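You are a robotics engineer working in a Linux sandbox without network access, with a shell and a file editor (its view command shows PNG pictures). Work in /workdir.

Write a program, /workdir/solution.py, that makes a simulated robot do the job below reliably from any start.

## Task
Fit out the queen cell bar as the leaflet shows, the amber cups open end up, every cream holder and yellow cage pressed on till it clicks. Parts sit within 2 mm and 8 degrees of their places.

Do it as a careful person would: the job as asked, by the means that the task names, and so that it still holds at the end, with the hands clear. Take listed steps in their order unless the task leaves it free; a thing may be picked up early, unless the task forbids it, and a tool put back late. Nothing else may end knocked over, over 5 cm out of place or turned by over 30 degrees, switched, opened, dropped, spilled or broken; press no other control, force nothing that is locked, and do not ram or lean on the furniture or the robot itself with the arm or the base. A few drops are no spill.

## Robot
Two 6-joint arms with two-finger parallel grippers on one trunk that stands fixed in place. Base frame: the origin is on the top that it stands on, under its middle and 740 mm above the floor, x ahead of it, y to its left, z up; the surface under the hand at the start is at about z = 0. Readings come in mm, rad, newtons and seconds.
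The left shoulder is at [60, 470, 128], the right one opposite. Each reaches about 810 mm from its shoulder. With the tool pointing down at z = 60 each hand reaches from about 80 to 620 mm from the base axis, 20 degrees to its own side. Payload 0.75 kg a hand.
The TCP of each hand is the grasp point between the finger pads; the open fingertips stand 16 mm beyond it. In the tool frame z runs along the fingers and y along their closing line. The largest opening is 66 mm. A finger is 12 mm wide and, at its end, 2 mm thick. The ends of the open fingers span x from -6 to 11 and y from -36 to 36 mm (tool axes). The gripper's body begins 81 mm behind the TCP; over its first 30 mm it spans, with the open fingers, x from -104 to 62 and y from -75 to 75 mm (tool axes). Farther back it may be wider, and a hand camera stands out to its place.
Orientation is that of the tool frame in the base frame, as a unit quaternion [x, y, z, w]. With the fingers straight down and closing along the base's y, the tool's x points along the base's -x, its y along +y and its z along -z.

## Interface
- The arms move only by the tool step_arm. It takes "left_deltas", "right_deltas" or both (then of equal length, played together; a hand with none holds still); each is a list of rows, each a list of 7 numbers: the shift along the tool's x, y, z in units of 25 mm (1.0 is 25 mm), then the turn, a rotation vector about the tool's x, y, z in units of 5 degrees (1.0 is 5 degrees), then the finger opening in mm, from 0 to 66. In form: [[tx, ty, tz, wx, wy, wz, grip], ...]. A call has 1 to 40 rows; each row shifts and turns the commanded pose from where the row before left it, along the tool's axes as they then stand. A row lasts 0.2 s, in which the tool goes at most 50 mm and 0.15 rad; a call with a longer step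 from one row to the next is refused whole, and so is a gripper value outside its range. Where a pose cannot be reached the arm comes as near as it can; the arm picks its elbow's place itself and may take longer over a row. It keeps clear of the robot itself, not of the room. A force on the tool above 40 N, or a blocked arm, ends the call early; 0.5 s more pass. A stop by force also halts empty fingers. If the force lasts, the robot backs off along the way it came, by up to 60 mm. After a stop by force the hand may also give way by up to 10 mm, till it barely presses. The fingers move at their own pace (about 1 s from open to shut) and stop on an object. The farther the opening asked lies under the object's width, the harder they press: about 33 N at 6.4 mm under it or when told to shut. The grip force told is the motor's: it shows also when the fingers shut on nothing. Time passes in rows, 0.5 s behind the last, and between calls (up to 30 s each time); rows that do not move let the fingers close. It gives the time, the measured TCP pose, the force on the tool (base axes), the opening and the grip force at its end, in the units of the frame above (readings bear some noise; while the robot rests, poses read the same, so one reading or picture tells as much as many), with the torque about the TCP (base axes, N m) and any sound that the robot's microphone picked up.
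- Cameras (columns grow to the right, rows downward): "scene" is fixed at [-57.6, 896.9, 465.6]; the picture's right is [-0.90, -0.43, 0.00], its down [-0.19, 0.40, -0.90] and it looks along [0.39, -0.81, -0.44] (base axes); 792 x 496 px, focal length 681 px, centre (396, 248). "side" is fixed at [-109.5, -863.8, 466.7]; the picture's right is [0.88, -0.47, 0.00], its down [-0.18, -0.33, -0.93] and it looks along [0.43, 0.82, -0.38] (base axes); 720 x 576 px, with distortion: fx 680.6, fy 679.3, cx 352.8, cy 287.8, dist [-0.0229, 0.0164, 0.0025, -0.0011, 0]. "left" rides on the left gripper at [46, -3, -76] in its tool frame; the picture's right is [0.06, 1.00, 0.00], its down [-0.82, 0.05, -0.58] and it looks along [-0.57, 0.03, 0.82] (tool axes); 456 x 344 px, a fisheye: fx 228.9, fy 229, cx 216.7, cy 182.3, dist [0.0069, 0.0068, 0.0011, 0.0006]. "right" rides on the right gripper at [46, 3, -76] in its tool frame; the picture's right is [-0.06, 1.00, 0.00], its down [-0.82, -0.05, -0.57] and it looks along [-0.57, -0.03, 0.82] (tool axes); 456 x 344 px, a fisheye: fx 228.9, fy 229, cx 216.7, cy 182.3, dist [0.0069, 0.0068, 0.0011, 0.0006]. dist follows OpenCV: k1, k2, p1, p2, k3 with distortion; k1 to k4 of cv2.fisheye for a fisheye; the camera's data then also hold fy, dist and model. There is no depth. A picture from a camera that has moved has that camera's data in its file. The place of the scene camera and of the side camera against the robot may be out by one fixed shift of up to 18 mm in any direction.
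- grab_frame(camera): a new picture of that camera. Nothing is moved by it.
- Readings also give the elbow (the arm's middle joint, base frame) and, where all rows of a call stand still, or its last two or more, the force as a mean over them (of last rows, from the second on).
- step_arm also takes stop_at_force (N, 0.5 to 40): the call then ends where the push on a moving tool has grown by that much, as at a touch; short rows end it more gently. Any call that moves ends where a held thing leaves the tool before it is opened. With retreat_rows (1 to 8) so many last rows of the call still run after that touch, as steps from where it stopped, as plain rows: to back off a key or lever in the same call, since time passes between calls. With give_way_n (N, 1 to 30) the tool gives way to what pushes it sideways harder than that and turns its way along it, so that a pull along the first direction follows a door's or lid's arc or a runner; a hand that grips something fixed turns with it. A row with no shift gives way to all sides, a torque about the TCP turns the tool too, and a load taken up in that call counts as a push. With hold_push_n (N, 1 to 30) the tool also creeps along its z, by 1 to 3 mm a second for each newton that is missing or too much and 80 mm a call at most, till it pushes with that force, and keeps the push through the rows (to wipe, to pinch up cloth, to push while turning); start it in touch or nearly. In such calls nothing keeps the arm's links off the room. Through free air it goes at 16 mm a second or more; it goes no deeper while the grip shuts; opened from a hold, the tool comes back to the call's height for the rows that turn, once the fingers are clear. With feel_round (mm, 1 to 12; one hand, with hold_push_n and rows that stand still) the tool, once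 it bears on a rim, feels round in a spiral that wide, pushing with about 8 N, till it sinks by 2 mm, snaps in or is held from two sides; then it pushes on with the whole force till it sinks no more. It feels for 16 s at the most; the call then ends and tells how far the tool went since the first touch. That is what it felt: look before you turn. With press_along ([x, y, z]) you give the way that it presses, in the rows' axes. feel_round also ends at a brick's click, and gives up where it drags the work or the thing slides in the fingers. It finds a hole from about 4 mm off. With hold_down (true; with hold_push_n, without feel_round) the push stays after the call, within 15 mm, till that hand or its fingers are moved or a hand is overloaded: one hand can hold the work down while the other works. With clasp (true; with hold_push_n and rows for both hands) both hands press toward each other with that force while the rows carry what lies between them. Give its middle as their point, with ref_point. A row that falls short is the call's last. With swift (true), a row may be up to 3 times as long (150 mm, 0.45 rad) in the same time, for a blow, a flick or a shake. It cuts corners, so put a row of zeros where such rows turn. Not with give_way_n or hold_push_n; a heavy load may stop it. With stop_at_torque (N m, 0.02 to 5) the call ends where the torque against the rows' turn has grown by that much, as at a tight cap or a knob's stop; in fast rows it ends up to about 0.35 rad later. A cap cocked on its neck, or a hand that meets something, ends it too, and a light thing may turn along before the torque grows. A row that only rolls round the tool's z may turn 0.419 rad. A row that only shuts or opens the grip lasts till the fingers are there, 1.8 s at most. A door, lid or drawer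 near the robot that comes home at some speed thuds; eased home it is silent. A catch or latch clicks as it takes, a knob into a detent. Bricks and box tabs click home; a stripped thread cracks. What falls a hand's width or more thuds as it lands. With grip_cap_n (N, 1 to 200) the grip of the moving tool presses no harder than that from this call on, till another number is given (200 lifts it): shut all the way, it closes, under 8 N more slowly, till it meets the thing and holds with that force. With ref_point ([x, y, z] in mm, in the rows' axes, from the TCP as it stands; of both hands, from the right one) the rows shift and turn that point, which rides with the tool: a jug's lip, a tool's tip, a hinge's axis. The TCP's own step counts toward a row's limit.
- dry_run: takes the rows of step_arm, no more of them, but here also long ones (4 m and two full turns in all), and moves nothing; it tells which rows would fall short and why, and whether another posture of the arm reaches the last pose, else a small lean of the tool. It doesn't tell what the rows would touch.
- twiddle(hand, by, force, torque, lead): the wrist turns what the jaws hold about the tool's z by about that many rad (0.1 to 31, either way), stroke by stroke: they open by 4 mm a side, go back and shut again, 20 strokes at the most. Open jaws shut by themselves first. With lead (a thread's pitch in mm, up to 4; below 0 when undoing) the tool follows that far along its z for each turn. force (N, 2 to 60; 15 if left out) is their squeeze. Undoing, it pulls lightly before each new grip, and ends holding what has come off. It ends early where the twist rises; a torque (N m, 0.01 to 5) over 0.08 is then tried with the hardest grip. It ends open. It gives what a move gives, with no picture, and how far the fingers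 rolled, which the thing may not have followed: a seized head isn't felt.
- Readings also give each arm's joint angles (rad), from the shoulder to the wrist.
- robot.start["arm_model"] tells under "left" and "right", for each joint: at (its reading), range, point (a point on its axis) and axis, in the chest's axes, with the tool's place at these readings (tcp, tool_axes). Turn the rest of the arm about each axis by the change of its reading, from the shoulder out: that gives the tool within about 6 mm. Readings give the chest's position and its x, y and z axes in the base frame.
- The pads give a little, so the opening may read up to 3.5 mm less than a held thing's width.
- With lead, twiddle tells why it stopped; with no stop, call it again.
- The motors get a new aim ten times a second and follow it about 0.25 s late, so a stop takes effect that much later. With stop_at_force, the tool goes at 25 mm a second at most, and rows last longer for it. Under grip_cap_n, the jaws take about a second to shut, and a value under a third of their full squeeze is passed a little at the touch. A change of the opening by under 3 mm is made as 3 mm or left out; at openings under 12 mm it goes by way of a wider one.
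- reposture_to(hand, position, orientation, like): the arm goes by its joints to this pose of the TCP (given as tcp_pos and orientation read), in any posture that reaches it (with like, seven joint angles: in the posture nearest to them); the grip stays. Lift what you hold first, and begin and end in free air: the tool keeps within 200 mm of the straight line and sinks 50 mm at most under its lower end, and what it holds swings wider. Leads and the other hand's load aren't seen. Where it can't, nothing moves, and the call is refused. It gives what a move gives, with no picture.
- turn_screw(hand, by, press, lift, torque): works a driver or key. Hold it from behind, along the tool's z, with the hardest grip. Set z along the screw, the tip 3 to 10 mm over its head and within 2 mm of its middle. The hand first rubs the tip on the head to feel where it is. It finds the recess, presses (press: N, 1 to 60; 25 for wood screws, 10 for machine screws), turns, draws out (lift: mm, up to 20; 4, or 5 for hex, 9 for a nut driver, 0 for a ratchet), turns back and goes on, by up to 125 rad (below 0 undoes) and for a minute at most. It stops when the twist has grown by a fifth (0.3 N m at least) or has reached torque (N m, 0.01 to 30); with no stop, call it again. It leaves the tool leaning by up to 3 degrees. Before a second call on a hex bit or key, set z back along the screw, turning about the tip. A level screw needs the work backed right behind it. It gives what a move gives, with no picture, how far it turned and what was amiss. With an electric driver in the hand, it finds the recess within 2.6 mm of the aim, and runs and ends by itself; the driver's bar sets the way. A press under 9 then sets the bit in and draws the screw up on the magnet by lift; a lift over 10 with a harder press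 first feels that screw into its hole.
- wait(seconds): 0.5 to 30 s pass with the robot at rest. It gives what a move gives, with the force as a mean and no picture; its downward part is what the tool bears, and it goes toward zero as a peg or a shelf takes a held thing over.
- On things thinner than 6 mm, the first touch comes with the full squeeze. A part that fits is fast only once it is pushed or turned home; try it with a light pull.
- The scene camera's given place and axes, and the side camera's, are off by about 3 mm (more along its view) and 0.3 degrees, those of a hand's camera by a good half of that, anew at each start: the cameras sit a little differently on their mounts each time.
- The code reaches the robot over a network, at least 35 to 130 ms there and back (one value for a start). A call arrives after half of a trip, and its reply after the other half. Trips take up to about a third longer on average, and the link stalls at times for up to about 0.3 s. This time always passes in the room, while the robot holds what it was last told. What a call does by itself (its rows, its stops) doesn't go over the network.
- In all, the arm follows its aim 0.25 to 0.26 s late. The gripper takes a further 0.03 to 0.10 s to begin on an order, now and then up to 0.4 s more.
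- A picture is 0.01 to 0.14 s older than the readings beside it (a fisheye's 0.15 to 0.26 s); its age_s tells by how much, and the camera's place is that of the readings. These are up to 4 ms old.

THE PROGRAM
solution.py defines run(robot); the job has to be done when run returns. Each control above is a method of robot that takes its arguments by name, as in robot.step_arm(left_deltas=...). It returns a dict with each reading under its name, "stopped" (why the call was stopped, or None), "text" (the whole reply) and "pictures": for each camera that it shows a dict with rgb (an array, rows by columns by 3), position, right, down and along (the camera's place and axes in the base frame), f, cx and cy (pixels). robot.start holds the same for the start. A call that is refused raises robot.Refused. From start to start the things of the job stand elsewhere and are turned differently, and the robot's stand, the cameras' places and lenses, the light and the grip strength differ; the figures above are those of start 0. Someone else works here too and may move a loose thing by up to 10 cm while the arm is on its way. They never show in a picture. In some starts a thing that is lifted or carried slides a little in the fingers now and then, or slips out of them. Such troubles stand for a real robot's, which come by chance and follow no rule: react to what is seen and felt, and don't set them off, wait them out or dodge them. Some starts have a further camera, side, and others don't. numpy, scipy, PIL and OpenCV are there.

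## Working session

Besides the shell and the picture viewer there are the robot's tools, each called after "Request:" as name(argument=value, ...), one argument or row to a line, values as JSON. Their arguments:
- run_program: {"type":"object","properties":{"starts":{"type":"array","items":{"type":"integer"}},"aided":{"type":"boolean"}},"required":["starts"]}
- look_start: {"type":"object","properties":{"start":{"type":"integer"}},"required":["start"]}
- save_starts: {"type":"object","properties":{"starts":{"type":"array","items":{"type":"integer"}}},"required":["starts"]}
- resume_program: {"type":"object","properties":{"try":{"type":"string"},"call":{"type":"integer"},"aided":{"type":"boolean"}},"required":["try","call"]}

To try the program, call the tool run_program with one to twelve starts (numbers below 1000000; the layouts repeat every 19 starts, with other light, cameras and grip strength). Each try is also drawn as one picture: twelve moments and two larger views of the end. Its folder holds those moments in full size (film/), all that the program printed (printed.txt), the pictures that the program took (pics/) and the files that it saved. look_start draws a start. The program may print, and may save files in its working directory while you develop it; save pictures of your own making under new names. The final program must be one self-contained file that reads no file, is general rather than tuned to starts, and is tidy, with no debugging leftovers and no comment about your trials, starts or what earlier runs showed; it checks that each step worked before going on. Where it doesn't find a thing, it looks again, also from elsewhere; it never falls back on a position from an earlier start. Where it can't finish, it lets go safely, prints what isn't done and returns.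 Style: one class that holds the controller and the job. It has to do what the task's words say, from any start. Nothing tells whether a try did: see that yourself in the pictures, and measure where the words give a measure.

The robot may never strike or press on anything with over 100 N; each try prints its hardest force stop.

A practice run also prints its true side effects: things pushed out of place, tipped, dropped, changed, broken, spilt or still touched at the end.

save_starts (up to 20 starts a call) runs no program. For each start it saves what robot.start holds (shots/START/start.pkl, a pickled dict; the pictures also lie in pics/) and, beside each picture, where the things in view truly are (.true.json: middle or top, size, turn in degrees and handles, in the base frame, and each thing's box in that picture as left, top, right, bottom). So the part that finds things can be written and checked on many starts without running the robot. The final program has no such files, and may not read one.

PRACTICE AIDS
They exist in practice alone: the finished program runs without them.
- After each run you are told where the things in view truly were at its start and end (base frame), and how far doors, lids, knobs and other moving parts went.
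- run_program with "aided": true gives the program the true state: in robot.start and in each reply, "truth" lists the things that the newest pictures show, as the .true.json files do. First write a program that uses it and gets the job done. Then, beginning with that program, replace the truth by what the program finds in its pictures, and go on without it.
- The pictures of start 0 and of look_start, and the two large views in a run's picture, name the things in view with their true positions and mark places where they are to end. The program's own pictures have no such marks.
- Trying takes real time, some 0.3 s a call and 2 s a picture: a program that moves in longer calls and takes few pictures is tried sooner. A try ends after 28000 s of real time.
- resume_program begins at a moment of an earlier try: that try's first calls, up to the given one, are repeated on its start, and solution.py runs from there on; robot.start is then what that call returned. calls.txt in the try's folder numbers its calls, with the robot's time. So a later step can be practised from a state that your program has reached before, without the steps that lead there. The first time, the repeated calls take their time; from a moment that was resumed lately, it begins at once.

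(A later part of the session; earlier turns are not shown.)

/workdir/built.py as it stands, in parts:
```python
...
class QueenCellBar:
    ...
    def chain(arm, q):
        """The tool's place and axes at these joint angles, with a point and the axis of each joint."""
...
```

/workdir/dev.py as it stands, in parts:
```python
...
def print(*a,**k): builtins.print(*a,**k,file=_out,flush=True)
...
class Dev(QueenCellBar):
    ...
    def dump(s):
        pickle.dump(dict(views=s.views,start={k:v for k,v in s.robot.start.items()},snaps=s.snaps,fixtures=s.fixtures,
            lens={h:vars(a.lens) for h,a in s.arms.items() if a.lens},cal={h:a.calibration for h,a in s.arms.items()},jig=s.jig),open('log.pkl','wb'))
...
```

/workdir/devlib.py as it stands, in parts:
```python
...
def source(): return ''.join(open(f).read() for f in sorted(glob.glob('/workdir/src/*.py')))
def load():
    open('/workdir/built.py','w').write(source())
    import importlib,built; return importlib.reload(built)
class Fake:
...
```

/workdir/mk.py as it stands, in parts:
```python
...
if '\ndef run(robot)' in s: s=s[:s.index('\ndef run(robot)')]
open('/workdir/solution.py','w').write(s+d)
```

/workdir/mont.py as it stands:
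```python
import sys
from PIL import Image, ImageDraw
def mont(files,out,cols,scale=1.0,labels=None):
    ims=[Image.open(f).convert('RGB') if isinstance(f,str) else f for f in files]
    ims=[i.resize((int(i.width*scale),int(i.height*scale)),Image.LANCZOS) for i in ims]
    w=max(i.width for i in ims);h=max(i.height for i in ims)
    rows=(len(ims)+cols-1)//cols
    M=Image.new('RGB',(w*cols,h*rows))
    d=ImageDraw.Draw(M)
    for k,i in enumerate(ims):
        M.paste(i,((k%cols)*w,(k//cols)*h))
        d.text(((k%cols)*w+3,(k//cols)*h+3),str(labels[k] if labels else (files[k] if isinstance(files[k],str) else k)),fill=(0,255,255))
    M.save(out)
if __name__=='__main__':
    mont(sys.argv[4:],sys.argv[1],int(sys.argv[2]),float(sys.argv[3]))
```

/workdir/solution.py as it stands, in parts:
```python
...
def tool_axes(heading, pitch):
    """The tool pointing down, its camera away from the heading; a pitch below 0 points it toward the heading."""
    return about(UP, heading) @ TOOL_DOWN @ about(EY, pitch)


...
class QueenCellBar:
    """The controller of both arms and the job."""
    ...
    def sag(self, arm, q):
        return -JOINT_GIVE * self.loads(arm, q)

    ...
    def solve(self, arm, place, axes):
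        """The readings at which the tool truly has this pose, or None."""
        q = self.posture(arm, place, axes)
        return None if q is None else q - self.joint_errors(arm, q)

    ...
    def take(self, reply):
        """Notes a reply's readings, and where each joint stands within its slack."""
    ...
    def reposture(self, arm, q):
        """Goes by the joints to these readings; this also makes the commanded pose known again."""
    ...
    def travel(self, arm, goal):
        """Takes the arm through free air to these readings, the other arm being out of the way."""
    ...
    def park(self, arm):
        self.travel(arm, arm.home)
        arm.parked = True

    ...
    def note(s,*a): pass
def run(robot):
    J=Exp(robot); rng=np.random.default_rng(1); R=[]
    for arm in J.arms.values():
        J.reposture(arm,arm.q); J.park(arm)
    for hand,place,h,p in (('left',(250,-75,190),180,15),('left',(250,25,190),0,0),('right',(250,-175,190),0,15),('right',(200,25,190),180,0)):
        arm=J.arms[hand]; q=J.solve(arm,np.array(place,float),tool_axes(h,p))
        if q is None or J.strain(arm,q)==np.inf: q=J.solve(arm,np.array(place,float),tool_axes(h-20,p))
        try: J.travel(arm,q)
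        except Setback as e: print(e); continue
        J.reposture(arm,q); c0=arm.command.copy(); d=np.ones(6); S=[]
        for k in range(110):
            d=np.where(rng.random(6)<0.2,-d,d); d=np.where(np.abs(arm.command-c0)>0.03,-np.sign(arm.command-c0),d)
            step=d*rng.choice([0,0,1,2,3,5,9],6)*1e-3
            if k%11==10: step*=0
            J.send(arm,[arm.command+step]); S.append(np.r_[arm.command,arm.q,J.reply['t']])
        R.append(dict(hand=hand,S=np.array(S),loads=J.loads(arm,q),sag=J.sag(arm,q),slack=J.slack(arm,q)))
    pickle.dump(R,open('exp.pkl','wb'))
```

```bash
cd /workdir && tail -22 runs/028_start20/out.txt | cut -c1-280; echo; grep -n "v195\]" -B16 -A2 runs/028_start25/out.txt | cut -c1-280
```

```text
[1106 v195] ident right [157.2 -50.1  10.1] tilt 91 az 100 sc 2803 lead 652 T[161 -50  12] t90 d[-3.8 -0.1 -1.9]
[1106 v195] move right lift -2.0 h-260 p-25 op37 c2.2 lean -66 -> [156. -48.] h100 tilt 0 c3.6
[1110 v196] pregrasp shift [0.2 0.  0. ] sc 1249 T[161 -50  12] t90 d[-3.6 -0.1 -1.9]
[1120 v197] held [12.5  0.3 14.7] d [0.3 0.3 0.1] lean -65.8/-65.8 op 21.1 sc 1272 sw1/1269 T[163 -50  51] t90 d[-4.7 -0.4 -1.5] lw[-0.1  0.2  0.6]
[1124 v198] held [12.7  0.2 14. ] d [ 0.2 -0.1 -0.7] lean -65.8/-65.8 op 21.1 sc 1305 sw0/1311 T[161 -49  83] t1 d[-3.6 -0.7 -0.8] 
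[1135 v198] down [157.1 -48.   34. ] [0. 0. 1.] lw[-1.2 -0.  -0.8]

# [1137 v198] t=1829 cage [157.1 -48.   34. ] 1.00
[1143 v200] ident right [155.8 -46.2  32.9] tilt 1 az 153 sc 2028 lead 661 T[160 -46  34] t0 d[-4.2 -0.2 -1.1]
[1150 v202] ident left [156.5 -46.4  33.4] tilt 0 az 171 sc 1616 lead 526 T[160 -46  34] t0 d[-3.5 -0.4 -0.6]
[1150 v202] move left lift -0.6 h-180 p-0 op37 c0.3 lean 0 -> S75 h-180 tilt 0 c0.2
[1153 v203] pregrasp shift [-1.4 -0.3  0. ] sc 462 T[160 -46  34] t0 d[-4.9 -0.7 -0.6]
[1168 v204] held [ 1.8 -0.1 29.1] d [-0.6 -0.1 -0.2] lean 1.4/0.4 op 21.4 sc 602 sw1/602 T[160 -47  73] t0 d[-5.7 -0.5 -0.7] lw[-0.  -0.5 -0.3]
[1171 v205] held [ 2.8 -0.2 28.1] d [ 0.9 -0.1 -1. ] lean 0.2/1.4 op 21.4 sc 781 sw1/781 T[302  75 111] t0 d[-4.5 -1.1  0.1] 
[1171 v205]    gap [ 1.   0.5 32.6] seat [296.3  74.4  78.7] n141 sh0.88
[1177 v206] held [ 2.7 -0.2 28.3] d [ 0.8 -0.1 -0.8] lean 0.2/1.4 op 21.4 sc 916 sw1/916 T[301  73  95] t1 d[-4.2 -0.4  0.3] 
[1177 v206]    gap [ 0.2 -0.3 16.4] seat [296.2  74.5  78.7] n137 sh0.89
      >> 1190 heard: snap
   press -1:-1.3,2.1,4.5/-2 0:-1.1,0.6,3.2/-0 3:-0.9,0.5,3.2/2 6:-0.7,0.4,2.0/1 9:-0.7,0.3,1.9/5 12:-0.8,0.3,1.7/8 15:-0.8,0.2,1.6/13 18:-0.8,0.4,1.5/14 21:-1.0,0.8,0.6/23! 24:-1.0,0.7,0.5/24 99:-1.0,0.9,0.7/-4
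[1196 v207] sits True [-0.5 -0.4  0.5] t1 sc 1015 T[300  75  79] t0 d[-3.9 -0.4 -0.4]
[1196 v207] SEATED cage 75.0 T[300  75  79] t0 d[-4.1 -0.3  0. ]
END calls 1198 views 208 t 1934 real 1597 cpu 189 [3, 3, 3, 3] maxbias [18. 24. 30. 11. 25. 24.] rss 313

225-[1015 v187] ident right [ 371.8 -236.    33.4] tilt 0 az -169 sc 1227 lead 208 T[ 370 -237   34] t0 d[ 1.8  1.  -0.6]
226-[1015 v187] move right lift -0.6 h-20 p-0 op37 c0.1 lean 0 -> S-75 h0 tilt 0 c0.2
227-[1018 v188] pregrasp shift [0.1 0.  0. ] sc 509 T[ 370 -237   34] t0 d[ 1.9  1.  -0.6]
228-[1029 v189] held [ 3.3 -0.2 29.7] d [ 0.2 -0.2  0.2] lean 0.1/0.1 op 21.1 sc 648 sw0/642 T[ 370 -238   77] t0 d[ 1.8  0.8 -1.3] lw[-0.6  0.2 -0.5]
229-[1032 v190] held [ 3.8 -0.1 29.3] d [ 0.5  0.1 -0.4] lean -1.0/0.1 op 21.1 sc 802 sw1/802 T[ 249 -225  109] t0 d[1.9 0.8 0.2] 
230-[1032 v190]    gap [-0.8  0.1 30.5] seat [ 251.4 -223.9   78.7] n164 sh0.87
231-[1036 v191] held [ 3.4 -0.1 29.2] d [ 0.1  0.1 -0.5] lean 0.1/0.1 op 21.1 sc 797 sw1/815 T[ 250 -225   94] t1 d[1.5 1.2 0.2] 
232-[1036 v191]    gap [ 1.4 -0.3 15.7] seat [ 251.2 -223.7   78.6] n144 sh0.89
233-[1043 v192] held [ 3.9 -0.1 28.3] d [ 0.6  0.1 -1.4] lean 0.1/0.1 op 21.1 sc 748 sw1/791 T[ 249 -225   96] t0 d[1.4 1.5 0.5] 
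234-[1043 v192]    gap [-1.1 -0.4 17.5] seat [ 251.5 -223.5   78.9] n142 sh0.84
235-[1048 v193] held [ 3.9 -0.1 29. ] d [ 0.6  0.1 -0.7] lean -0.9/0.1 op 21.1 sc 855 sw1/855 T[ 250 -225   94] t1 d[1.3 1.4 0. ] 
236-[1048 v193]    gap [-0.7  0.6 15.4] seat [ 251.4 -224.    78.8] n137 sh0.85
237-[1061 v194] held [ 3.8 -0.1 28.8] d [ 0.5  0.1 -0.9] lean 0.1/0.1 op 21.1 sc 735 sw0/734 T[ 250 -227   95] t2 d[ 1.7  1.4 -0.3] 
238-[1061 v194]    gap [ 2.1 -1.4 16.5] seat [ 251.3 -223.9   78.5] n138 sh0.84
239-      >> 1084 heard: snap
240-   press -1:0.3,-0.1,5.6/4 0:0.4,-0.1,5.5/5 3:0.4,-0.1,5.5/8 6:0.4,-0.1,5.5/8 9:-0.3,-0.4,5.2/12 12:-0.2,-0.3,5.0/19 15:-0.3,-0.3,4.9/20 18:-0.6,-0.3,4.7/23 21:-0.9,-0.6,4.6/25 24:-3.7,-0.6,2.4/25 27:-2.0,-0.5,-3.3/20! 99:-1.8,-0.4,-3.2/4
241:[1089 v195] sits True [ 0.1  0.1 -0.1] t1 sc 883 T[ 250 -225   79] t0 d[ 1.5  1.3 -0.1]
242:[1089 v195] SEATED cage -75.0 T[ 250 -225   79] t0 d[1.2 1.4 0. ]
243-
244:# [1089 v195] t=1675 cage [ 402. -486.   10.] 0.50
245-[1095 v197] ident right [ 399.2 -487.    11.7] tilt 89 az -156 sc 2977 lead 694 T[ 398 -487   12] t90 d[ 1.2  0.  -0.3]
246-[1095 v197] move right lift -0.5 h-156 p-25 op37 c2.5 lean -64 -> [ 453. -480.] h100 tilt 0 c3.8
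```

```bash
cd /workdir && cat > t35.py <<'EOF'
# for each run: each cup's last truth near the jig, and whether a cage was on it then
from devlib import *
import re
for d in sorted(glob.glob(f'runs/{sys.argv[1]}_start*')):
    L=pickle.load(open(f'{d}/log.pkl','rb')); jig=L['jig']
    if jig is None: continue
    out=[]
    for k,y in enumerate((-75,-25,25,75)):
        xy=jig[:2]+y*np.array([-np.sin(jig[2]),np.cos(jig[2])]); last=None
        for i,v in enumerate(L['views']):
            for t in v['truth']:
                if 'amber' in t['name'] and np.linalg.norm(np.array(t['centre'][:2])-xy)<18 and 45<t['centre'][2]<58: last=(t['centre'][2],t['tilt'],len(v['stacks'][k]))
        out.append('z%d t%d s%d'%last if last else '-')
    print(os.path.basename(d),out)
EOF
python3 t35.py 028; python3 t35.py 026;  python3 t35.py 025
```

```text
028_start20 ['z52 t1 s3', 'z52 t0 s3', 'z51 t0 s3', 'z53 t59 s3']
028_start23 ['z51 t0 s3', 'z51 t0 s3', 'z51 t0 s3', 'z51 t0 s3']
028_start24 ['z51 t0 s3', 'z51 t0 s3', 'z51 t0 s3', 'z51 t0 s3']
028_start25 ['z53 t43 s3', 'z51 t0 s3', 'z51 t0 s3', 'z51 t0 s3']
028_start26 ['z51 t0 s3', 'z51 t0 s3', 'z51 t0 s3', 'z52 t1 s3']
028_start27 ['z52 t0 s3', 'z51 t0 s3', 'z51 t0 s3', 'z51 t0 s3']
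028_start28 ['z51 t0 s3', 'z51 t0 s3', 'z51 t0 s3', 'z51 t0 s3']
028_start31 ['z51 t0 s3', 'z51 t0 s3', 'z51 t0 s3', 'z51 t0 s3']
028_start32 ['z52 t1 s3', 'z51 t0 s3', 'z51 t0 s3', 'z51 t0 s3']
028_start35 ['z51 t0 s3', 'z51 t0 s3', 'z51 t0 s3', 'z51 t0 s3']
028_start37 ['z51 t0 s3', 'z51 t0 s3', 'z52 t1 s3', 'z51 t0 s3']
028_start38 ['z52 t0 s3', 'z53 t24 s3', 'z51 t0 s3', 'z52 t1 s2']
026_start0 ['z51 t0 s3', 'z51 t0 s3', 'z51 t0 s3', 'z51 t0 s3']
026_start10 ['z51 t0 s3', 'z51 t0 s3', 'z51 t0 s3', 'z51 t0 s3']
026_start11 ['z51 t0 s3', 'z51 t0 s3', 'z51 t0 s3', 'z51 t0 s3']
025_start10 ['-', '-', '-', '-']
025_start11 ['-', '-', '-', '-']
025_start12 ['z52 t0 s2', 'z51 t0 s2', 'z51 t0 s2', 'z51 t0 s2']
025_start13 ['z51 t0 s3', 'z51 t0 s3', 'z51 t0 s3', 'z51 t0 s3']
025_start14 ['z51 t0 s2', 'z51 t0 s1', 'z51 t0 s2', 'z52 t1 s2']
025_start15 ['z51 t0 s3', 'z51 t0 s3', 'z51 t0 s3', 'z51 t0 s3']
025_start4 ['z51 t0 s3', 'z51 t0 s3', 'z51 t0 s3', 'z51 t0 s3']
025_start5 ['z51 t0 s3', 'z51 t0 s3', 'z51 t0 s3', 'z51 t0 s3']
025_start6 ['z51 t0 s3', 'z51 t0 s3', 'z51 t0 s3', 'z51 t0 s3']
025_start7 ['z51 t0 s3', 'z51 t0 s3', 'z51 t0 s3', 'z51 t0 s3']
025_start8 ['z51 t0 s3', 'z51 t0 s3', 'z51 t0 s3', 'z51 t0 s3']
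025_start9 ['z51 t0 s3', 'z52 t1 s3', 'z51 t0 s3', 'z51 t0 s2']Traceback (most recent call last):
  File "/workdir/t35.py", line 5, in <module>
    L=pickle.load(open(f'{d}/log.pkl','rb')); jig=L['jig']
                  ~~~~^^^^^^^^^^^^^^^^^^^^^
FileNotFoundError: [Errno 2] No such file or directory: 'runs/026_start12/log.pkl'
```

```bash
cd /workdir && cat e5.py e6.py e7.py | head -90; python3 e8.py; python3 -c "import matplotlib; print(matplotlib.__version__)"
```

```text
import pickle,numpy as np,sys
from PIL import Image,ImageDraw
R=pickle.load(open(f'runs/029_start{sys.argv[1]}/exp.pkl','rb'))
W,H=330,230
im=Image.new('RGB',(W*4,H*len(R)),'white'); d=ImageDraw.Draw(im)
for r,e in enumerate(R):
    S=e['S']
    for c,j in enumerate((0,1,2,4)):
        cmd=(S[:,j]-S[:,j].mean())*1e3; lag=(S[:,j]-S[:,6+j]-e['sag'][j])*1e3
        P=[(c*W+W/2+x*4,r*H+H/2-y*6) for x,y in zip(cmd,lag)]
        d.line([(c*W,r*H+H/2),(c*W+W-8,r*H+H/2)],fill='gray')
        for sg in (-1,1): d.line([(c*W,r*H+H/2+sg*e['slack'][j]*6e3),(c*W+W-8,r*H+H/2+sg*e['slack'][j]*6e3)],fill='lightgreen')
        d.line(P,fill='lightblue')
        for p in P: d.ellipse([p[0]-1.5,p[1]-1.5,p[0]+1.5,p[1]+1.5],fill='red')
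        d.text((c*W+2,r*H+2),f"{e['hand']} j{j} load {e['loads'][j]:.1f}",fill='black')
im.save('v/a.png')
from devlib import *
M=load(); J=M.QueenCellBar(Fake(pickle.load(open('shots/0/start.pkl','rb'))))
np.set_printoptions(precision=1)
R=pickle.load(open(f'runs/029_start28/exp.pkl','rb'))
for e in R[:3:2]:
    S=e['S']; arm=J.arms[e['hand']]; print(e['hand'],S[0,6:12].round(2).tolist(),'crank',arm.crank)
    for k in range(8,36):
        pc=J.chain(arm,S[k,:6])[0]-J.chain(arm,S[k-1,:6])[0]; pq=J.chain(arm,S[k,6:12])[0]-J.chain(arm,S[k-1,6:12])[0]
        print(k,'dcmd',((S[k,:6]-S[k-1,:6])*1e3).round().astype(int),'dq',(S[k,6:12]-S[k-1,6:12])*1e3,'dP cmd',pc,'got',pq,'dt %.2f'%(S[k,12]-S[k-1,12]))
from devlib import *
np.set_printoptions(precision=1)
Rs=[pickle.load(open(f'runs/029_start{s}/exp.pkl','rb')) for s in (28,31,38)]
for p in range(4):
    E=[R[p]['S'] for R in Rs]; print('posture',p,[ (S[0,8]-.196).round(2) for S in E])
    lag=np.array([(S[:,:6]-S[:,6:12])*1e3 for S in E]); lag-=lag.mean(1,keepdims=True)
    print(' sd lag',lag.std(1).mean(0),' sd of difference between starts/sqrt2',((lag[0]-lag[1]).std(0)+(lag[0]-lag[2]).std(0)+(lag[1]-lag[2]).std(0))/3/1.414)
    print(' zero rows elbow dq',np.array([(S[10::11,8]-S[9::11,8])*1e3 for S in E]).ravel())
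    print(' autocorr elbow',[np.corrcoef(lag[0,k:,2],lag[0,:-k,2])[0,1].round(2) for k in (1,2,3,5)])
0 1e-06 30 sd lag 14.8 corr with previous 0.98
1e-06 1.2 30 sd lag 16.9 corr with previous 0.75
1.2 2 33 sd lag 12.9 corr with previous 0.5
2 3 60 sd lag 11.6 corr with previous 0.16
3 4.5 87 sd lag 16.8 corr with previous 0.29
4.5 6 51 sd lag 13.4 corr with previous 0.36
6 20 36 sd lag 18.7 corr with previous 0.23Traceback (most recent call last):
  File "<string>", line 1, in <module>
    import matplotlib; print(matplotlib.__version__)
    ^^^^^^^^^^^^^^^^^
ModuleNotFoundError: No module named 'matplotlib'
```

```bash
cd /workdir && cat > exp2.py <<'EOF'

import pickle
class Exp(QueenCellBar):
    def note(s,*a): pass
def run(robot):
    J=Exp(robot); rng=np.random.default_rng(1); R={}
    for arm in J.arms.values():
        J.reposture(arm,arm.q); J.park(arm)
    arm=J.arms['left']
    for name,place,h,p in (('far',(250,-75,190),180,15),('mid',(300,75,190),0,0)):
        q=J.solve(arm,np.array(place,float),tool_axes(h,p)); J.travel(arm,q)
        def raw(rows,**k):
            J.take(robot.step_arm(left_deltas=[[*(np.array(r[:3])/25),*(np.degrees(r[3:])/5),66.0] for r in rows],**k)); return np.r_[arm.q,J.reply['t']]
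        def seq(key,f,n=20):
            J.reposture(arm,q); R[name,key]=np.array([np.r_[arm.q,J.reply['t']]]+[f(k) for k in range(n)])
        e=np.eye(6)
        for d in (0.01,0.1,0.3,0.8,2):
            seq('y%g'%d,lambda k:raw([e[1]*d*(-1)**k]))
        seq('y0.1x10',lambda k:raw([e[1]*0.1*(-1)**i for i in range(10)]))
        seq('y0.5x10',lambda k:raw([e[1]*0.5*(-1)**i for i in range(10)]))
        seq('y2x2',lambda k:raw([e[1]*2*(-1)**i for i in range(2)]))
        seq('y2x2+z4',lambda k:raw([e[1]*2*(-1)**i for i in range(2)]+[e[1]*0]*4))
        seq('y2x2+tiny',lambda k:raw([e[1]*2*(-1)**i for i in range(2)]+[e[1]*0.02*(-1)**i for i in range(16)]))
        seq('y2x2 stop',lambda k:raw([e[1]*2*(-1)**i for i in range(2)],stop_at_force=30))
        seq('roll',lambda k:raw([e[5]*0.02*(-1)**i for i in range(2)]))
        def rp(k,d):
            J.reposture(arm,q+d*(-1)**k*np.ones(6)); return np.r_[arm.q,J.reply['t']]
        seq('rep0',lambda k:rp(k,0),12)
        seq('rep15',lambda k:rp(k,0.015),12)
        R[name,'cmd']=q+J.sag(arm,q)
    pickle.dump(R,open('exp.pkl','wb'))
EOF
python3 - <<'EOF'
from devlib import source
s=source(); s=s[:s.index('\ndef run(robot)')]
open('/workdir/solution.py','w').write(s+open('/workdir/exp2.py').read())
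EOF
```

```text
(no output)
```

Request:
run_program(
  starts=[28,31],
)

```text
start 28: the program crashed; ended at 12 s after 4 calls; force stops 0; side effects: none; picture: runs/030_start28/film.png
truly, at the start (base frame, mm): amber cell cup middle [184.0, 322.0, 12.0], turned 28.0 degrees; amber cell cup middle [170.0, 275.0, 12.0], turned -90.0 degrees; amber cell cup middle [170.0, 225.0, 12.0], turned -90.0 degrees; amber cell cup middle [122.0, 195.0, 6.0], turned 91.0 degrees; cream cup holder middle [312.0, 380.0, 8.0], turned 160.0 degrees; yellow roller cage middle [255.0, -93.0, 12.0], turned 30.0 degrees; cream cup holder middle [204.0, 265.0, 13.0], turned 3.0 degrees; yellow roller cage middle [322.0, -503.0, 12.0], turned 102.0 degrees; cream cup holder middle [312.0, 218.0, 8.0], turned -58.0 degrees; yellow roller cage middle [221.0, -351.0, 12.0], turned 155.0 degrees; cream cup holder middle [223.0, 80.0, 8.0], turned 49.0 degrees; yellow roller cage middle [246.0, -296.0, 12.0], turned -133.0 degrees; leaflet middle [488.0, 38.0, 133.0], turned -97.0 degrees; green parts board middle [200.0, 250.0, 3.0], turned -90.0 degrees; peg board middle [314.0, -323.0, 11.0], turned -87.0 degrees
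truly, at the end (base frame, mm): amber cell cup middle [184.0, 322.0, 12.0], turned 28.0 degrees; amber cell cup middle [170.0, 275.0, 12.0], turned -90.0 degrees; amber cell cup middle [170.0, 225.0, 12.0], turned -90.0 degrees; amber cell cup middle [122.0, 195.0, 6.0], turned 91.0 degrees; cream cup holder middle [312.0, 380.0, 8.0], turned 160.0 degrees; yellow roller cage middle [255.0, -93.0, 12.0], turned 30.0 degrees; cream cup holder middle [204.0, 265.0, 13.0], turned 3.0 degrees; yellow roller cage middle [322.0, -503.0, 12.0], turned 102.0 degrees; cream cup holder middle [312.0, 218.0, 8.0], turned -58.0 degrees; yellow roller cage middle [221.0, -351.0, 12.0], turned 155.0 degrees; cream cup holder middle [223.0, 80.0, 8.0], turned 49.0 degrees; yellow roller cage middle [246.0, -296.0, 12.0], turned -133.0 degrees; peg board middle [314.0, -323.0, 11.0], turned -87.0 degrees; green parts board middle [200.0, 250.0, 3.0], turned -90.0 degrees
Traceback (most recent call last):
  File "solution.py", line 1719, in run
    q=J.solve(arm,np.array(place,float),tool_axes(h,p)); J.travel(arm,q)
                                                         ~~~~~~~~^^^^^^^
  File "solution.py", line 938, in travel
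    corners = self.route(arm, goal)
  File "solution.py", line 910, in route
    rooms = np.array([self.clearance(arm, q, boxes, opening, arm.held) for q in ends])
                      ~~~~~~~~~~~~~~^^^^^^^^^^^^^^^^^^^^^^^^^^^^^^^^^^
  File "solution.py", line 868, in clearance
    place, axes, joints, _ = self.chain(arm, q + self.joint_errors(arm, q))
                                                 ~~~~~~~~~~~~~~~~~^^^^^^^^
  File "solution.py", line 454, in joint_errors
    return calibration[:6] + (LINK_FLEX + np.r_[0, calibration[6:10], 0]) * self.loads(arm, q)
                                                                            ~~~~~~~~~~^^^^^^^^
  File "solution.py", line 437, in loads
    place, axes, points, joint_axes = self.chain(arm, q)
                                      ~~~~~~~~~~^^^^^^^^
  File "solution.py", line 411, in chain
    base = turn(UP * arm.sense * q[0])
                                 ~^^^
TypeError: 'NoneType' object is not subscriptable

start 31: the program crashed; ended at 13 s after 4 calls; force stops 0; side effects: none; picture: runs/030_start31/film.png
truly, at the start (base frame, mm): amber cell cup middle [392.0, 356.0, 7.0], turned -28.0 degrees; amber cell cup middle [182.0, 309.0, 12.0], turned -69.0 degrees; amber cell cup middle [199.0, 262.0, 12.0], turned -69.0 degrees; amber cell cup middle [307.0, 129.0, 7.0], turned 130.0 degrees; cream cup holder middle [364.0, 278.0, 8.0], turned -55.0 degrees; yellow roller cage middle [400.0, -300.0, 12.0], turned -40.0 degrees; cream cup holder middle [316.0, 337.0, 8.0], turned 114.0 degrees; yellow roller cage middle [414.0, -236.0, 12.0], turned -96.0 degrees; cream cup holder middle [255.0, 283.0, 13.0], turned -69.0 degrees; yellow roller cage middle [202.0,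 -314.0, 12.0], turned -73.0 degrees; cream cup holder middle [328.0, 18.0, 8.0], turned 34.0 degrees; yellow roller cage middle [211.0, -370.0, 12.0], turned 163.0 degrees; leaflet middle [558.0, -50.0, 133.0], turned -91.0 degrees; green parts board middle [218.0, 296.0, 3.0], turned -69.0 degrees; peg board middle [310.0, -350.0, 11.0], turned -90.0 degrees
truly, at the end (base frame, mm): amber cell cup middle [392.0, 356.0, 7.0], turned -28.0 degrees; amber cell cup middle [182.0, 309.0, 12.0], turned -69.0 degrees; amber cell cup middle [199.0, 262.0, 12.0], turned -69.0 degrees; amber cell cup middle [307.0, 129.0, 7.0], turned 130.0 degrees; cream cup holder middle [364.0, 278.0, 8.0], turned -55.0 degrees; yellow roller cage middle [400.0, -300.0, 12.0], turned -40.0 degrees; cream cup holder middle [316.0, 337.0, 8.0], turned 114.0 degrees; yellow roller cage middle [414.0, -236.0, 12.0], turned -96.0 degrees; cream cup holder middle [255.0, 283.0, 13.0], turned -69.0 degrees; yellow roller cage middle [202.0, -314.0, 12.0], turned -73.0 degrees; cream cup holder middle [328.0, 18.0, 8.0], turned 34.0 degrees; yellow roller cage middle [211.0, -370.0, 12.0], turned 163.0 degrees; peg board middle [310.0, -350.0, 11.0], turned -90.0 degrees; green parts board middle [218.0, 296.0, 3.0], turned -69.0 degrees
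Traceback (most recent call last):
  File "solution.py", line 1719, in run
    q=J.solve(arm,np.array(place,float),tool_axes(h,p)); J.travel(arm,q)
                                                         ~~~~~~~~^^^^^^^
  File "solution.py", line 938, in travel
    corners = self.route(arm, goal)
  File "solution.py", line 910, in route
    rooms = np.array([self.clearance(arm, q, boxes, opening, arm.held) for q in ends])
                      ~~~~~~~~~~~~~~^^^^^^^^^^^^^^^^^^^^^^^^^^^^^^^^^^
  File "solution.py", line 868, in clearance
    place, axes, joints, _ = self.chain(arm, q + self.joint_errors(arm, q))
                                                 ~~~~~~~~~~~~~~~~~^^^^^^^^
  File "solution.py", line 454, in joint_errors
    return calibration[:6] + (LINK_FLEX + np.r_[0, calibration[6:10], 0]) * self.loads(arm, q)
                                                                            ~~~~~~~~~~^^^^^^^^
  File "solution.py", line 437, in loads
    place, axes, points, joint_axes = self.chain(arm, q)
                                      ~~~~~~~~~~^^^^^^^^
  File "solution.py", line 411, in chain
    base = turn(UP * arm.sense * q[0])
                                 ~^^^
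TypeError: 'NoneType' object is not subscriptable
```

```bash
cd /workdir && python3 - <<'EOF'
from devlib import *
M=load(); J=M.QueenCellBar(Fake(pickle.load(open('shots/0/start.pkl','rb')))); arm=J.arms['left']
for place,h,p in (((250,-75,190),160,15),((250,-75,190),140,15),((300,75,190),0,0),((250,-50,190),160,15)):
    q=J.solve(arm,np.array(place,float),M.tool_axes(h,p)); print(q, None if q is None else q[2]-arm.crank)
s=open('exp2.py').read().replace("(250,-75,190),180,15","(250,-60,190),160,15"); open('exp2.py','w').write(s)
print(J.solve(arm,np.array((250,-60,190.)),M.tool_axes(160,15))[2]-arm.crank)
src=source(); src=src[:src.index('\ndef run(robot)')]
open('/workdir/solution.py','w').write(src+s)
EOF
```

```text
[ 1.31  0.84  0.4  -0.22  1.75 -2.24] 0.20268224988158554
[ 1.29  0.71  0.63 -0.14  1.57 -2.57] 0.4348423972738754
[ 1.03  0.36  1.19 -0.    1.58  1.03] 0.9983868056363872
[ 1.3   0.63  0.77 -0.21  1.58 -2.21] 0.5715602951227959
0.4605031363510619
```

```bash
cd /workdir && sed -i 's/(250,-60,190),160,15/(250,-70,190),160,15/' exp2.py && python3 - <<'EOF'
from devlib import *
src=source(); src=src[:src.index('\ndef run(robot)')]
open('/workdir/solution.py','w').write(src+open('exp2.py').read())
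EOF
```

```text
(no output)
```

Request:
run_program(
  starts=[28,31],
  aided=true,
)

```text
start 28: the program ran to its end; ended at 828 s after 563 calls; force stops 0; side effects: none; picture: runs/031_start28/film.png
truly, at the start (base frame, mm): amber cell cup middle [184.0, 322.0, 12.0], turned 28.0 degrees; amber cell cup middle [170.0, 275.0, 12.0], turned -90.0 degrees; amber cell cup middle [170.0, 225.0, 12.0], turned -90.0 degrees; amber cell cup middle [122.0, 195.0, 6.0], turned 91.0 degrees; cream cup holder middle [312.0, 380.0, 8.0], turned 160.0 degrees; yellow roller cage middle [255.0, -93.0, 12.0], turned 30.0 degrees; cream cup holder middle [204.0, 265.0, 13.0], turned 3.0 degrees; yellow roller cage middle [322.0, -503.0, 12.0], turned 102.0 degrees; cream cup holder middle [312.0, 218.0, 8.0], turned -58.0 degrees; yellow roller cage middle [221.0, -351.0, 12.0], turned 155.0 degrees; cream cup holder middle [223.0, 80.0, 8.0], turned 49.0 degrees; yellow roller cage middle [246.0, -296.0, 12.0], turned -133.0 degrees; leaflet middle [488.0, 38.0, 133.0], turned -97.0 degrees; green parts board middle [200.0, 250.0, 3.0], turned -90.0 degrees; peg board middle [314.0, -323.0, 11.0], turned -87.0 degrees
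truly, at the end (base frame, mm): amber cell cup middle [184.0, 322.0, 12.0], turned 28.0 degrees; amber cell cup middle [170.0, 275.0, 12.0], turned -90.0 degrees; amber cell cup middle [170.0, 225.0, 12.0], turned -90.0 degrees; amber cell cup middle [122.0, 195.0, 6.0], turned 91.0 degrees; cream cup holder middle [312.0, 380.0, 8.0], turned 160.0 degrees; yellow roller cage middle [255.0, -93.0, 12.0], turned 30.0 degrees; cream cup holder middle [204.0, 265.0, 13.0], turned 3.0 degrees; yellow roller cage middle [322.0, -503.0, 12.0], turned 102.0 degrees; cream cup holder middle [312.0, 218.0, 8.0], turned -58.0 degrees; yellow roller cage middle [221.0, -351.0, 12.0], turned 155.0 degrees; cream cup holder middle [223.0, 80.0, 8.0], turned 49.0 degrees; yellow roller cage middle [246.0, -296.0, 12.0], turned -133.0 degrees; leaflet middle [488.0, 38.0, 133.0], turned -97.0 degrees; green parts board middle [200.0, 250.0, 3.0], turned -90.0 degrees; peg board middle [314.0, -323.0, 11.0], turned -87.0 degrees

start 31: the program ran to its end; ended at 829 s after 563 calls; force stops 0; side effects: none; picture: runs/031_start31/film.png
truly, at the start (base frame, mm): amber cell cup middle [392.0, 356.0, 7.0], turned -28.0 degrees; amber cell cup middle [182.0, 309.0, 12.0], turned -69.0 degrees; amber cell cup middle [199.0, 262.0, 12.0], turned -69.0 degrees; amber cell cup middle [307.0, 129.0, 7.0], turned 130.0 degrees; cream cup holder middle [364.0, 278.0, 8.0], turned -55.0 degrees; yellow roller cage middle [400.0, -300.0, 12.0], turned -40.0 degrees; cream cup holder middle [316.0, 337.0, 8.0], turned 114.0 degrees; yellow roller cage middle [414.0, -236.0, 12.0], turned -96.0 degrees; cream cup holder middle [255.0, 283.0, 13.0], turned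 -69.0 degrees; yellow roller cage middle [202.0, -314.0, 12.0], turned -73.0 degrees; cream cup holder middle [328.0, 18.0, 8.0], turned 34.0 degrees; yellow roller cage middle [211.0, -370.0, 12.0], turned 163.0 degrees; leaflet middle [558.0, -50.0, 133.0], turned -91.0 degrees; green parts board middle [218.0, 296.0, 3.0], turned -69.0 degrees; peg board middle [310.0, -350.0, 11.0], turned -90.0 degrees
truly, at the end (base frame, mm): amber cell cup middle [392.0, 356.0, 7.0], turned -28.0 degrees; amber cell cup middle [182.0, 309.0, 12.0], turned -69.0 degrees; amber cell cup middle [199.0, 262.0, 12.0], turned -69.0 degrees; amber cell cup middle [307.0, 129.0, 7.0], turned 130.0 degrees; cream cup holder middle [364.0, 278.0, 8.0], turned -55.0 degrees; yellow roller cage middle [400.0, -300.0, 12.0], turned -40.0 degrees; cream cup holder middle [316.0, 337.0, 8.0], turned 114.0 degrees; yellow roller cage middle [414.0, -236.0, 12.0], turned -96.0 degrees; cream cup holder middle [255.0, 283.0, 13.0], turned -69.0 degrees; yellow roller cage middle [202.0, -314.0, 12.0], turned -73.0 degrees; cream cup holder middle [328.0, 18.0, 8.0], turned 34.0 degrees; yellow roller cage middle [211.0, -370.0, 12.0], turned 163.0 degrees; leaflet middle [558.0, -50.0, 133.0], turned -91.0 degrees; green parts board middle [218.0, 296.0, 3.0], turned -69.0 degrees; peg board middle [310.0, -350.0, 11.0], turned -90.0 degrees
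```

```bash
cd /workdir && cat > e9.py <<'EOF'
from devlib import *
M=load(); J=M.QueenCellBar(Fake(pickle.load(open('shots/0/start.pkl','rb')))); arm=J.arms['left']
np.set_printoptions(precision=1)
for s in (28,31):
    R=pickle.load(open(f'runs/031_start{s}/exp.pkl','rb'))
    for k,S in R.items():
        if k[1]=='cmd': continue
        c=R[k[0],'cmd']
        P=np.array([J.chain(arm,x[:6])[0] for x in S])
        if k[1]=='rep15': sd=(P[1::2].std(0)+P[2::2].std(0))/2
        else: sd=P[1:].std(0)
        print(s,'%-4s %-10s'%k,'sdP',sd,'dt %.1f'%np.diff(S[:,6]).mean(),'elbow',((S[:14,2]-S[0,2])*1e3).round().astype(int),'wr',((S[:10,4]-S[0,4])*1e3).round(0).astype(int))
EOF
python3 e9.py
```

```text
28 far  y0.01      sdP [0.  0.1 0.1] dt 0.8 elbow [0 0 0 0 0 0 1 1 1 2 1 2 2 2] wr [0 0 0 0 0 0 0 0 0 0]
28 far  y0.1       sdP [0.1 0.3 0.6] dt 0.8 elbow [ 0  0  0  0 -5 -5  0  0  0 -1 -1 -1 -2 -3] wr [0 0 0 0 7 7 0 4 4 4]
28 far  y0.3       sdP [0.1 0.2 0.9] dt 0.8 elbow [0 0 0 0 0 4 5 5 7 7 7 7 7 7] wr [ 0  0  0  0  0 -5 -5 -2 -6 -6]
28 far  y0.8       sdP [0.1 0.3 1.5] dt 0.8 elbow [  0   0   0   0  -1 -11  -7  -5  -5  -5  -5  -6  -6 -16] wr [0 0 0 0 0 6 1 1 1 1]
28 far  y2         sdP [0.1 0.4 3. ] dt 0.8 elbow [  0 -13 -14 -14  -2 -16   6 -18   3 -13 -11 -18 -11 -28] wr [ 0  9  8  9  2 11 -3 11 -1 10]
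28 far  y0.1x10    sdP [0.1 0.4 2.1] dt 2.6 elbow [ 0  1 -2  3  9 16 16 12  1 17 14 13 12 12] wr [ 0  0  4 -1 -4 -8 -7 -4  0 -7]
28 far  y0.5x10    sdP [0.1 0.2 1.4] dt 2.6 elbow [ 0  1  1 -9 -5  0  0  3  3 -6  3  5  3  3] wr [ 0 -3  0  2 -2 -2 -3 -5 -4  2]
28 far  y2x2       sdP [0.1 0.2 2.3] dt 1.0 elbow [ 0  1  0 -6  8 -2  8 -5 -3 10 -4  6 -4 -4] wr [ 0  0  0  2 -4  0 -4  5  0 -6]
28 far  y2x2+z4    sdP [0.1 0.3 2.4] dt 1.8 elbow [ 0  6  3 21  2 11  0 12  7  4  0 -5  4  5] wr [  0  -2   3 -10   0  -6   2  -4  -3   3]
28 far  y2x2+tiny  sdP [0.1 0.2 1.8] dt 4.2 elbow [  0 -12 -12 -16   1  -8 -13  -6 -16 -14 -12 -11  -1   1] wr [ 0  6  4  6 -1  1  4  1  5  4]
28 far  y2x2 stop  sdP [0.1 0.2 2.7] dt 1.0 elbow [ 0  4  5  4  0 -2 -2 -3 -7 -9 -8 -8 -8  2] wr [ 0 -4 -2 -3  0  0  0  0  2  3]
28 far  roll       sdP [0.3 0.6 3.3] dt 1.0 elbow [  0 -13 -13 -11  -6 -25 -25 -25 -11  -8  -1  20  -2  12] wr [ 0 13 10  4  2 18 11 15  6  9]
28 far  rep0       sdP [0.1 0.1 0.4] dt 0.8 elbow [ 0  0  0  0  0  0 -1 -1 -1 -2 -1 -2 -2] wr [0 0 0 0 0 0 0 0 0 0]
28 far  rep15      sdP [0.4 0.3 1.4] dt 0.8 elbow [  0  21  -2  -3 -19   8 -23  -4 -22   3  -9   8   3] wr [  0   6 -22  21 -10   9  -7  21 -11  15]
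28 mid  y0.01      sdP [0.  0.2 0.3] dt 0.8 elbow [0 1 2 2 2 2 3 3 3 3 3 4 4 4] wr [ 0 -1 -1 -1 -1 -1 -1 -1 -1 -1]
28 mid  y0.1       sdP [0.  0.1 0.1] dt 0.8 elbow [0 0 0 0 1 1 1 1 1 1 1 2 2 2] wr [ 0  0  0 -2 -2 -2 -2 -2 -2 -2]
28 mid  y0.3       sdP [0.1 0.2 0.2] dt 0.8 elbow [0 2 3 3 4 4 4 2 3 3 3 4 5 5] wr [ 0 -2 -3 -3  0  0  0  0 -1 -1]
28 mid  y0.8       sdP [0.1 0.1 0.2] dt 0.8 elbow [0 0 0 1 1 1 0 0 0 0 0 0 0 1] wr [ 0  0  0 -2 -2 -1  0  0  0  0]
28 mid  y2         sdP [0.1 0.3 0.3] dt 0.8 elbow [0 0 0 1 2 3 4 4 6 5 4 7 6 6] wr [ 0  0  0 -1 -2 -2  0 -2 -3 -2]
28 mid  y0.1x10    sdP [0.1 0.2 0.3] dt 2.6 elbow [ 0 -2 -2 -3 -4 -4 -4 -4 -4 -4 -5 -5 -5 -5] wr [0 1 1 2 3 2 2 2 2 2]
28 mid  y0.5x10    sdP [0.1 0.1 0.1] dt 2.6 elbow [0 0 0 0 0 0 0 0 0 0 0 0 0 0] wr [0 0 0 2 2 2 1 1 0 0]
28 mid  y2x2       sdP [0.2 0.2 0.4] dt 1.0 elbow [0 1 2 1 2 2 2 4 5 5 5 5 5 5] wr [ 0 -1 -2 -1 -2 -2 -2 -5 -4 -4]
28 mid  y2x2+z4    sdP [0.2 0.2 0.4] dt 1.8 elbow [ 0  0  0 -1 -2 -3 -4 -4 -4 -4 -4  0 -1  0] wr [0 0 0 1 2 2 0 0 3 1]
28 mid  y2x2+tiny  sdP [0.3 0.1 0.7] dt 4.2 elbow [ 0 -1  1  1  1  0 -4 -4 -5 -4 -4 -4 -3  3] wr [0 2 0 0 0 2 5 4 4 4]
28 mid  y2x2 stop  sdP [0.1 0.1 0.1] dt 1.0 elbow [0 0 0 0 0 0 0 2 1 1 0 0 0 0] wr [ 0  1  1  1  1  2  1 -1  0  0]
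28 mid  roll       sdP [0.4 0.4 0.3] dt 1.0 elbow [ 0  0 -1 -3 -3 -3 -4 -4 -4 -4 -4 -3 -4 -3] wr [0 3 6 3 1 3 2 4 4 2]
28 mid  rep0       sdP [0. 0. 0.] dt 0.8 elbow [0 1 1 1 1 1 1 1 1 1 1 1 1] wr [ 0 -1 -1 -1 -1 -1 -1 -1 -1 -1]
28 mid  rep15      sdP [0.2 0.2 0.2] dt 0.8 elbow [  0  10 -11   8 -13   6 -14   7 -10   7  -4   9 -16] wr [  0  10  -8  11  -8  14  -8  12 -10  14]
31 far  y0.01      sdP [0.1 0.2 0.5] dt 0.8 elbow [ 0  0  0 -2 -2 -3 -3 -3 -4 -4 -4 -4 -5 -5] wr [0 0 0 1 1 1 1 1 1 1]
31 far  y0.1       sdP [0.  0.1 0.1] dt 0.8 elbow [ 0  0  0  0  0  0  0 -1 -1 -2 -2 -2 -2 -3] wr [0 0 0 0 0 0 0 0 0 1]
31 far  y0.3       sdP [0.1 0.2 0.4] dt 0.8 elbow [0 0 0 0 0 2 2 2 2 3 4 4 4 5] wr [ 0  0  0  0  0 -5 -5 -4 -4 -4]
31 far  y0.8       sdP [0.2 0.4 1.1] dt 0.8 elbow [ 0  0  0  0  0  0 -1 -3 -2 -8  2  0  0 -5] wr [0 0 0 3 3 3 3 5 0 8]
31 far  y2         sdP [0.2 0.6 2.3] dt 0.8 elbow [  0  -7   9   1   7   5  10   5   6   3   3 -23 -10 -17] wr [ 0 10 -4  6 -3  4 -5  2 -2  4]
31 far  y0.1x10    sdP [0.1 0.3 1.7] dt 2.6 elbow [ 0  0 -4 -6 -6 -4 -3 -3 -3 -3 -5 -5 -6 -7] wr [0 1 6 3 3 2 2 2 2 5]
31 far  y0.5x10    sdP [0.1 0.3 0.4] dt 2.6 elbow [ 0 -3 -4 -4 -4 -3 -3 -3 -2 -2 -2 -2 -3 -1] wr [ 0 -1  5  3  3  2  0  1  0  0]
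31 far  y2x2       sdP [0.1 0.2 1.3] dt 1.0 elbow [ 0 -1 -2 -5 -2 -1 -1  4  2  7  9  2 -6 -6] wr [ 0 -2 -2 -2 -3 -3  0 -6 -4 -8]
31 far  y2x2+z4    sdP [0.1 0.3 1.6] dt 1.8 elbow [ 0  0  2  2 -7 14 10  6 10  8 12  8  8 -5] wr [ 0 -1 -2  0  1 -9 -7 -1 -7 -6]
31 far  y2x2+tiny  sdP [0.1 0.2 1. ] dt 4.2 elbow [ 0  2  2 -5 -5  2 -2  1  6 -3 -3 -3 -1  5] wr [ 0 -4 -4  0  3 -3 -2 -4 -5  0]
31 far  y2x2 stop  sdP [0.1 0.3 1.1] dt 1.0 elbow [  0  -5  -1  -5  -6  -6   0  -2  -1 -13 -12 -10  -3  -3] wr [ 0  3 -1  2  3  4  0  1  6  6]
31 far  roll       sdP [0.4 0.7 2. ] dt 1.0 elbow [ 0 23 20 20 25 19  7 30 22 20 16 24 24 20] wr [  0 -17 -14  -6 -18  -7  -6 -19  -9 -14]
31 far  rep0       sdP [0.1 0.  0.6] dt 0.8 elbow [ 0 -1 -1 -1 -1 -3 -3 -3 -3 -3 -3 -4 -4] wr [0 1 0 0 0 1 1 1 1 1]
31 far  rep15      sdP [0.4 0.2 1.5] dt 0.8 elbow [  0  15 -13 -13 -26  17 -22   8  -9   1 -12  -5 -12] wr [  0   5 -10  22  -2   4  -5   9 -12  15]
31 mid  y0.01      sdP [0.1 0.3 0.2] dt 0.8 elbow [0 0 0 1 2 2 2 2 3 4 4 4 4 4] wr [ 0  0  0  0  0  0  0  0 -1 -1]
31 mid  y0.1       sdP [0.1 0.2 0. ] dt 0.8 elbow [0 0 0 0 0 0 0 0 0 0 1 1 1 1] wr [0 0 0 0 0 0 0 0 0 0]
31 mid  y0.3       sdP [0.  0.  0.1] dt 0.8 elbow [0 0 0 0 0 0 0 0 0 0 0 0 0 0] wr [0 0 0 0 0 0 0 0 0 0]
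31 mid  y0.8       sdP [0.1 0.2 0.1] dt 0.8 elbow [0 0 0 0 0 0 0 1 1 1 2 2 2 2] wr [ 0  0  0  0  0  0  0 -2 -2 -2]
31 mid  y2         sdP [0.2 0.3 0.3] dt 0.8 elbow [0 1 4 4 5 4 5 4 4 4 4 4 5 6] wr [ 0 -2 -1 -1  0  0  0  0  0 -3]
31 mid  y0.1x10    sdP [0.1 0.2 0.4] dt 2.6 elbow [ 0 -1 -1 -2 -3 -4 -4 -4 -4 -4 -4 -5 -4 -4] wr [ 0  0 -1 -1  0  0  0 -1 -1 -1]
31 mid  y0.5x10    sdP [0.  0.1 0.1] dt 2.6 elbow [0 0 0 0 0 0 0 0 0 0 0 0 0 1] wr [0 0 0 0 0 0 0 0 0 0]
31 mid  y2x2       sdP [0.1 0.1 0. ] dt 1.0 elbow [0 0 0 1 0 0 0 0 0 0 1 1 1 0] wr [ 0 -1 -1 -1 -1 -1 -1 -1 -1 -1]
31 mid  y2x2+z4    sdP [0.1 0.1 0.1] dt 1.8 elbow [ 0  0 -1 -1  0 -1 -1 -1 -1 -2 -1 -1 -2 -1] wr [0 0 1 1 0 1 1 1 0 3]
31 mid  y2x2+tiny  sdP [0.1 0.1 0.2] dt 4.2 elbow [ 0  0  0  0  0 -1 -1 -1 -1 -1 -1  0  0  0] wr [0 0 0 0 1 2 2 2 2 2]
31 mid  y2x2 stop  sdP [0.1 0.1 0.1] dt 1.0 elbow [0 1 1 1 1 1 1 1 1 1 1 1 1 1] wr [ 0  0  0  0 -1 -1 -1 -1 -1 -1]
31 mid  roll       sdP [0.4 0.7 0.2] dt 1.0 elbow [ 0 -2 -3 -3 -4 -4 -4 -5 -5 -5 -5 -6 -6 -6] wr [ 0  8 10 10 10 10 10 10  8  5]
31 mid  rep0       sdP [0.  0.  0.1] dt 0.8 elbow [0 0 0 0 0 0 0 0 0 0 0 0 0] wr [0 0 0 0 0 0 0 0 0 0]
31 mid  rep15      sdP [0.3 0.2 0.3] dt 0.8 elbow [  0   6  -1  10 -12   5 -14   7  -8   3 -11   4  -6] wr [  0  15 -15  11  -4  15  -1  14  -7  18]
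```

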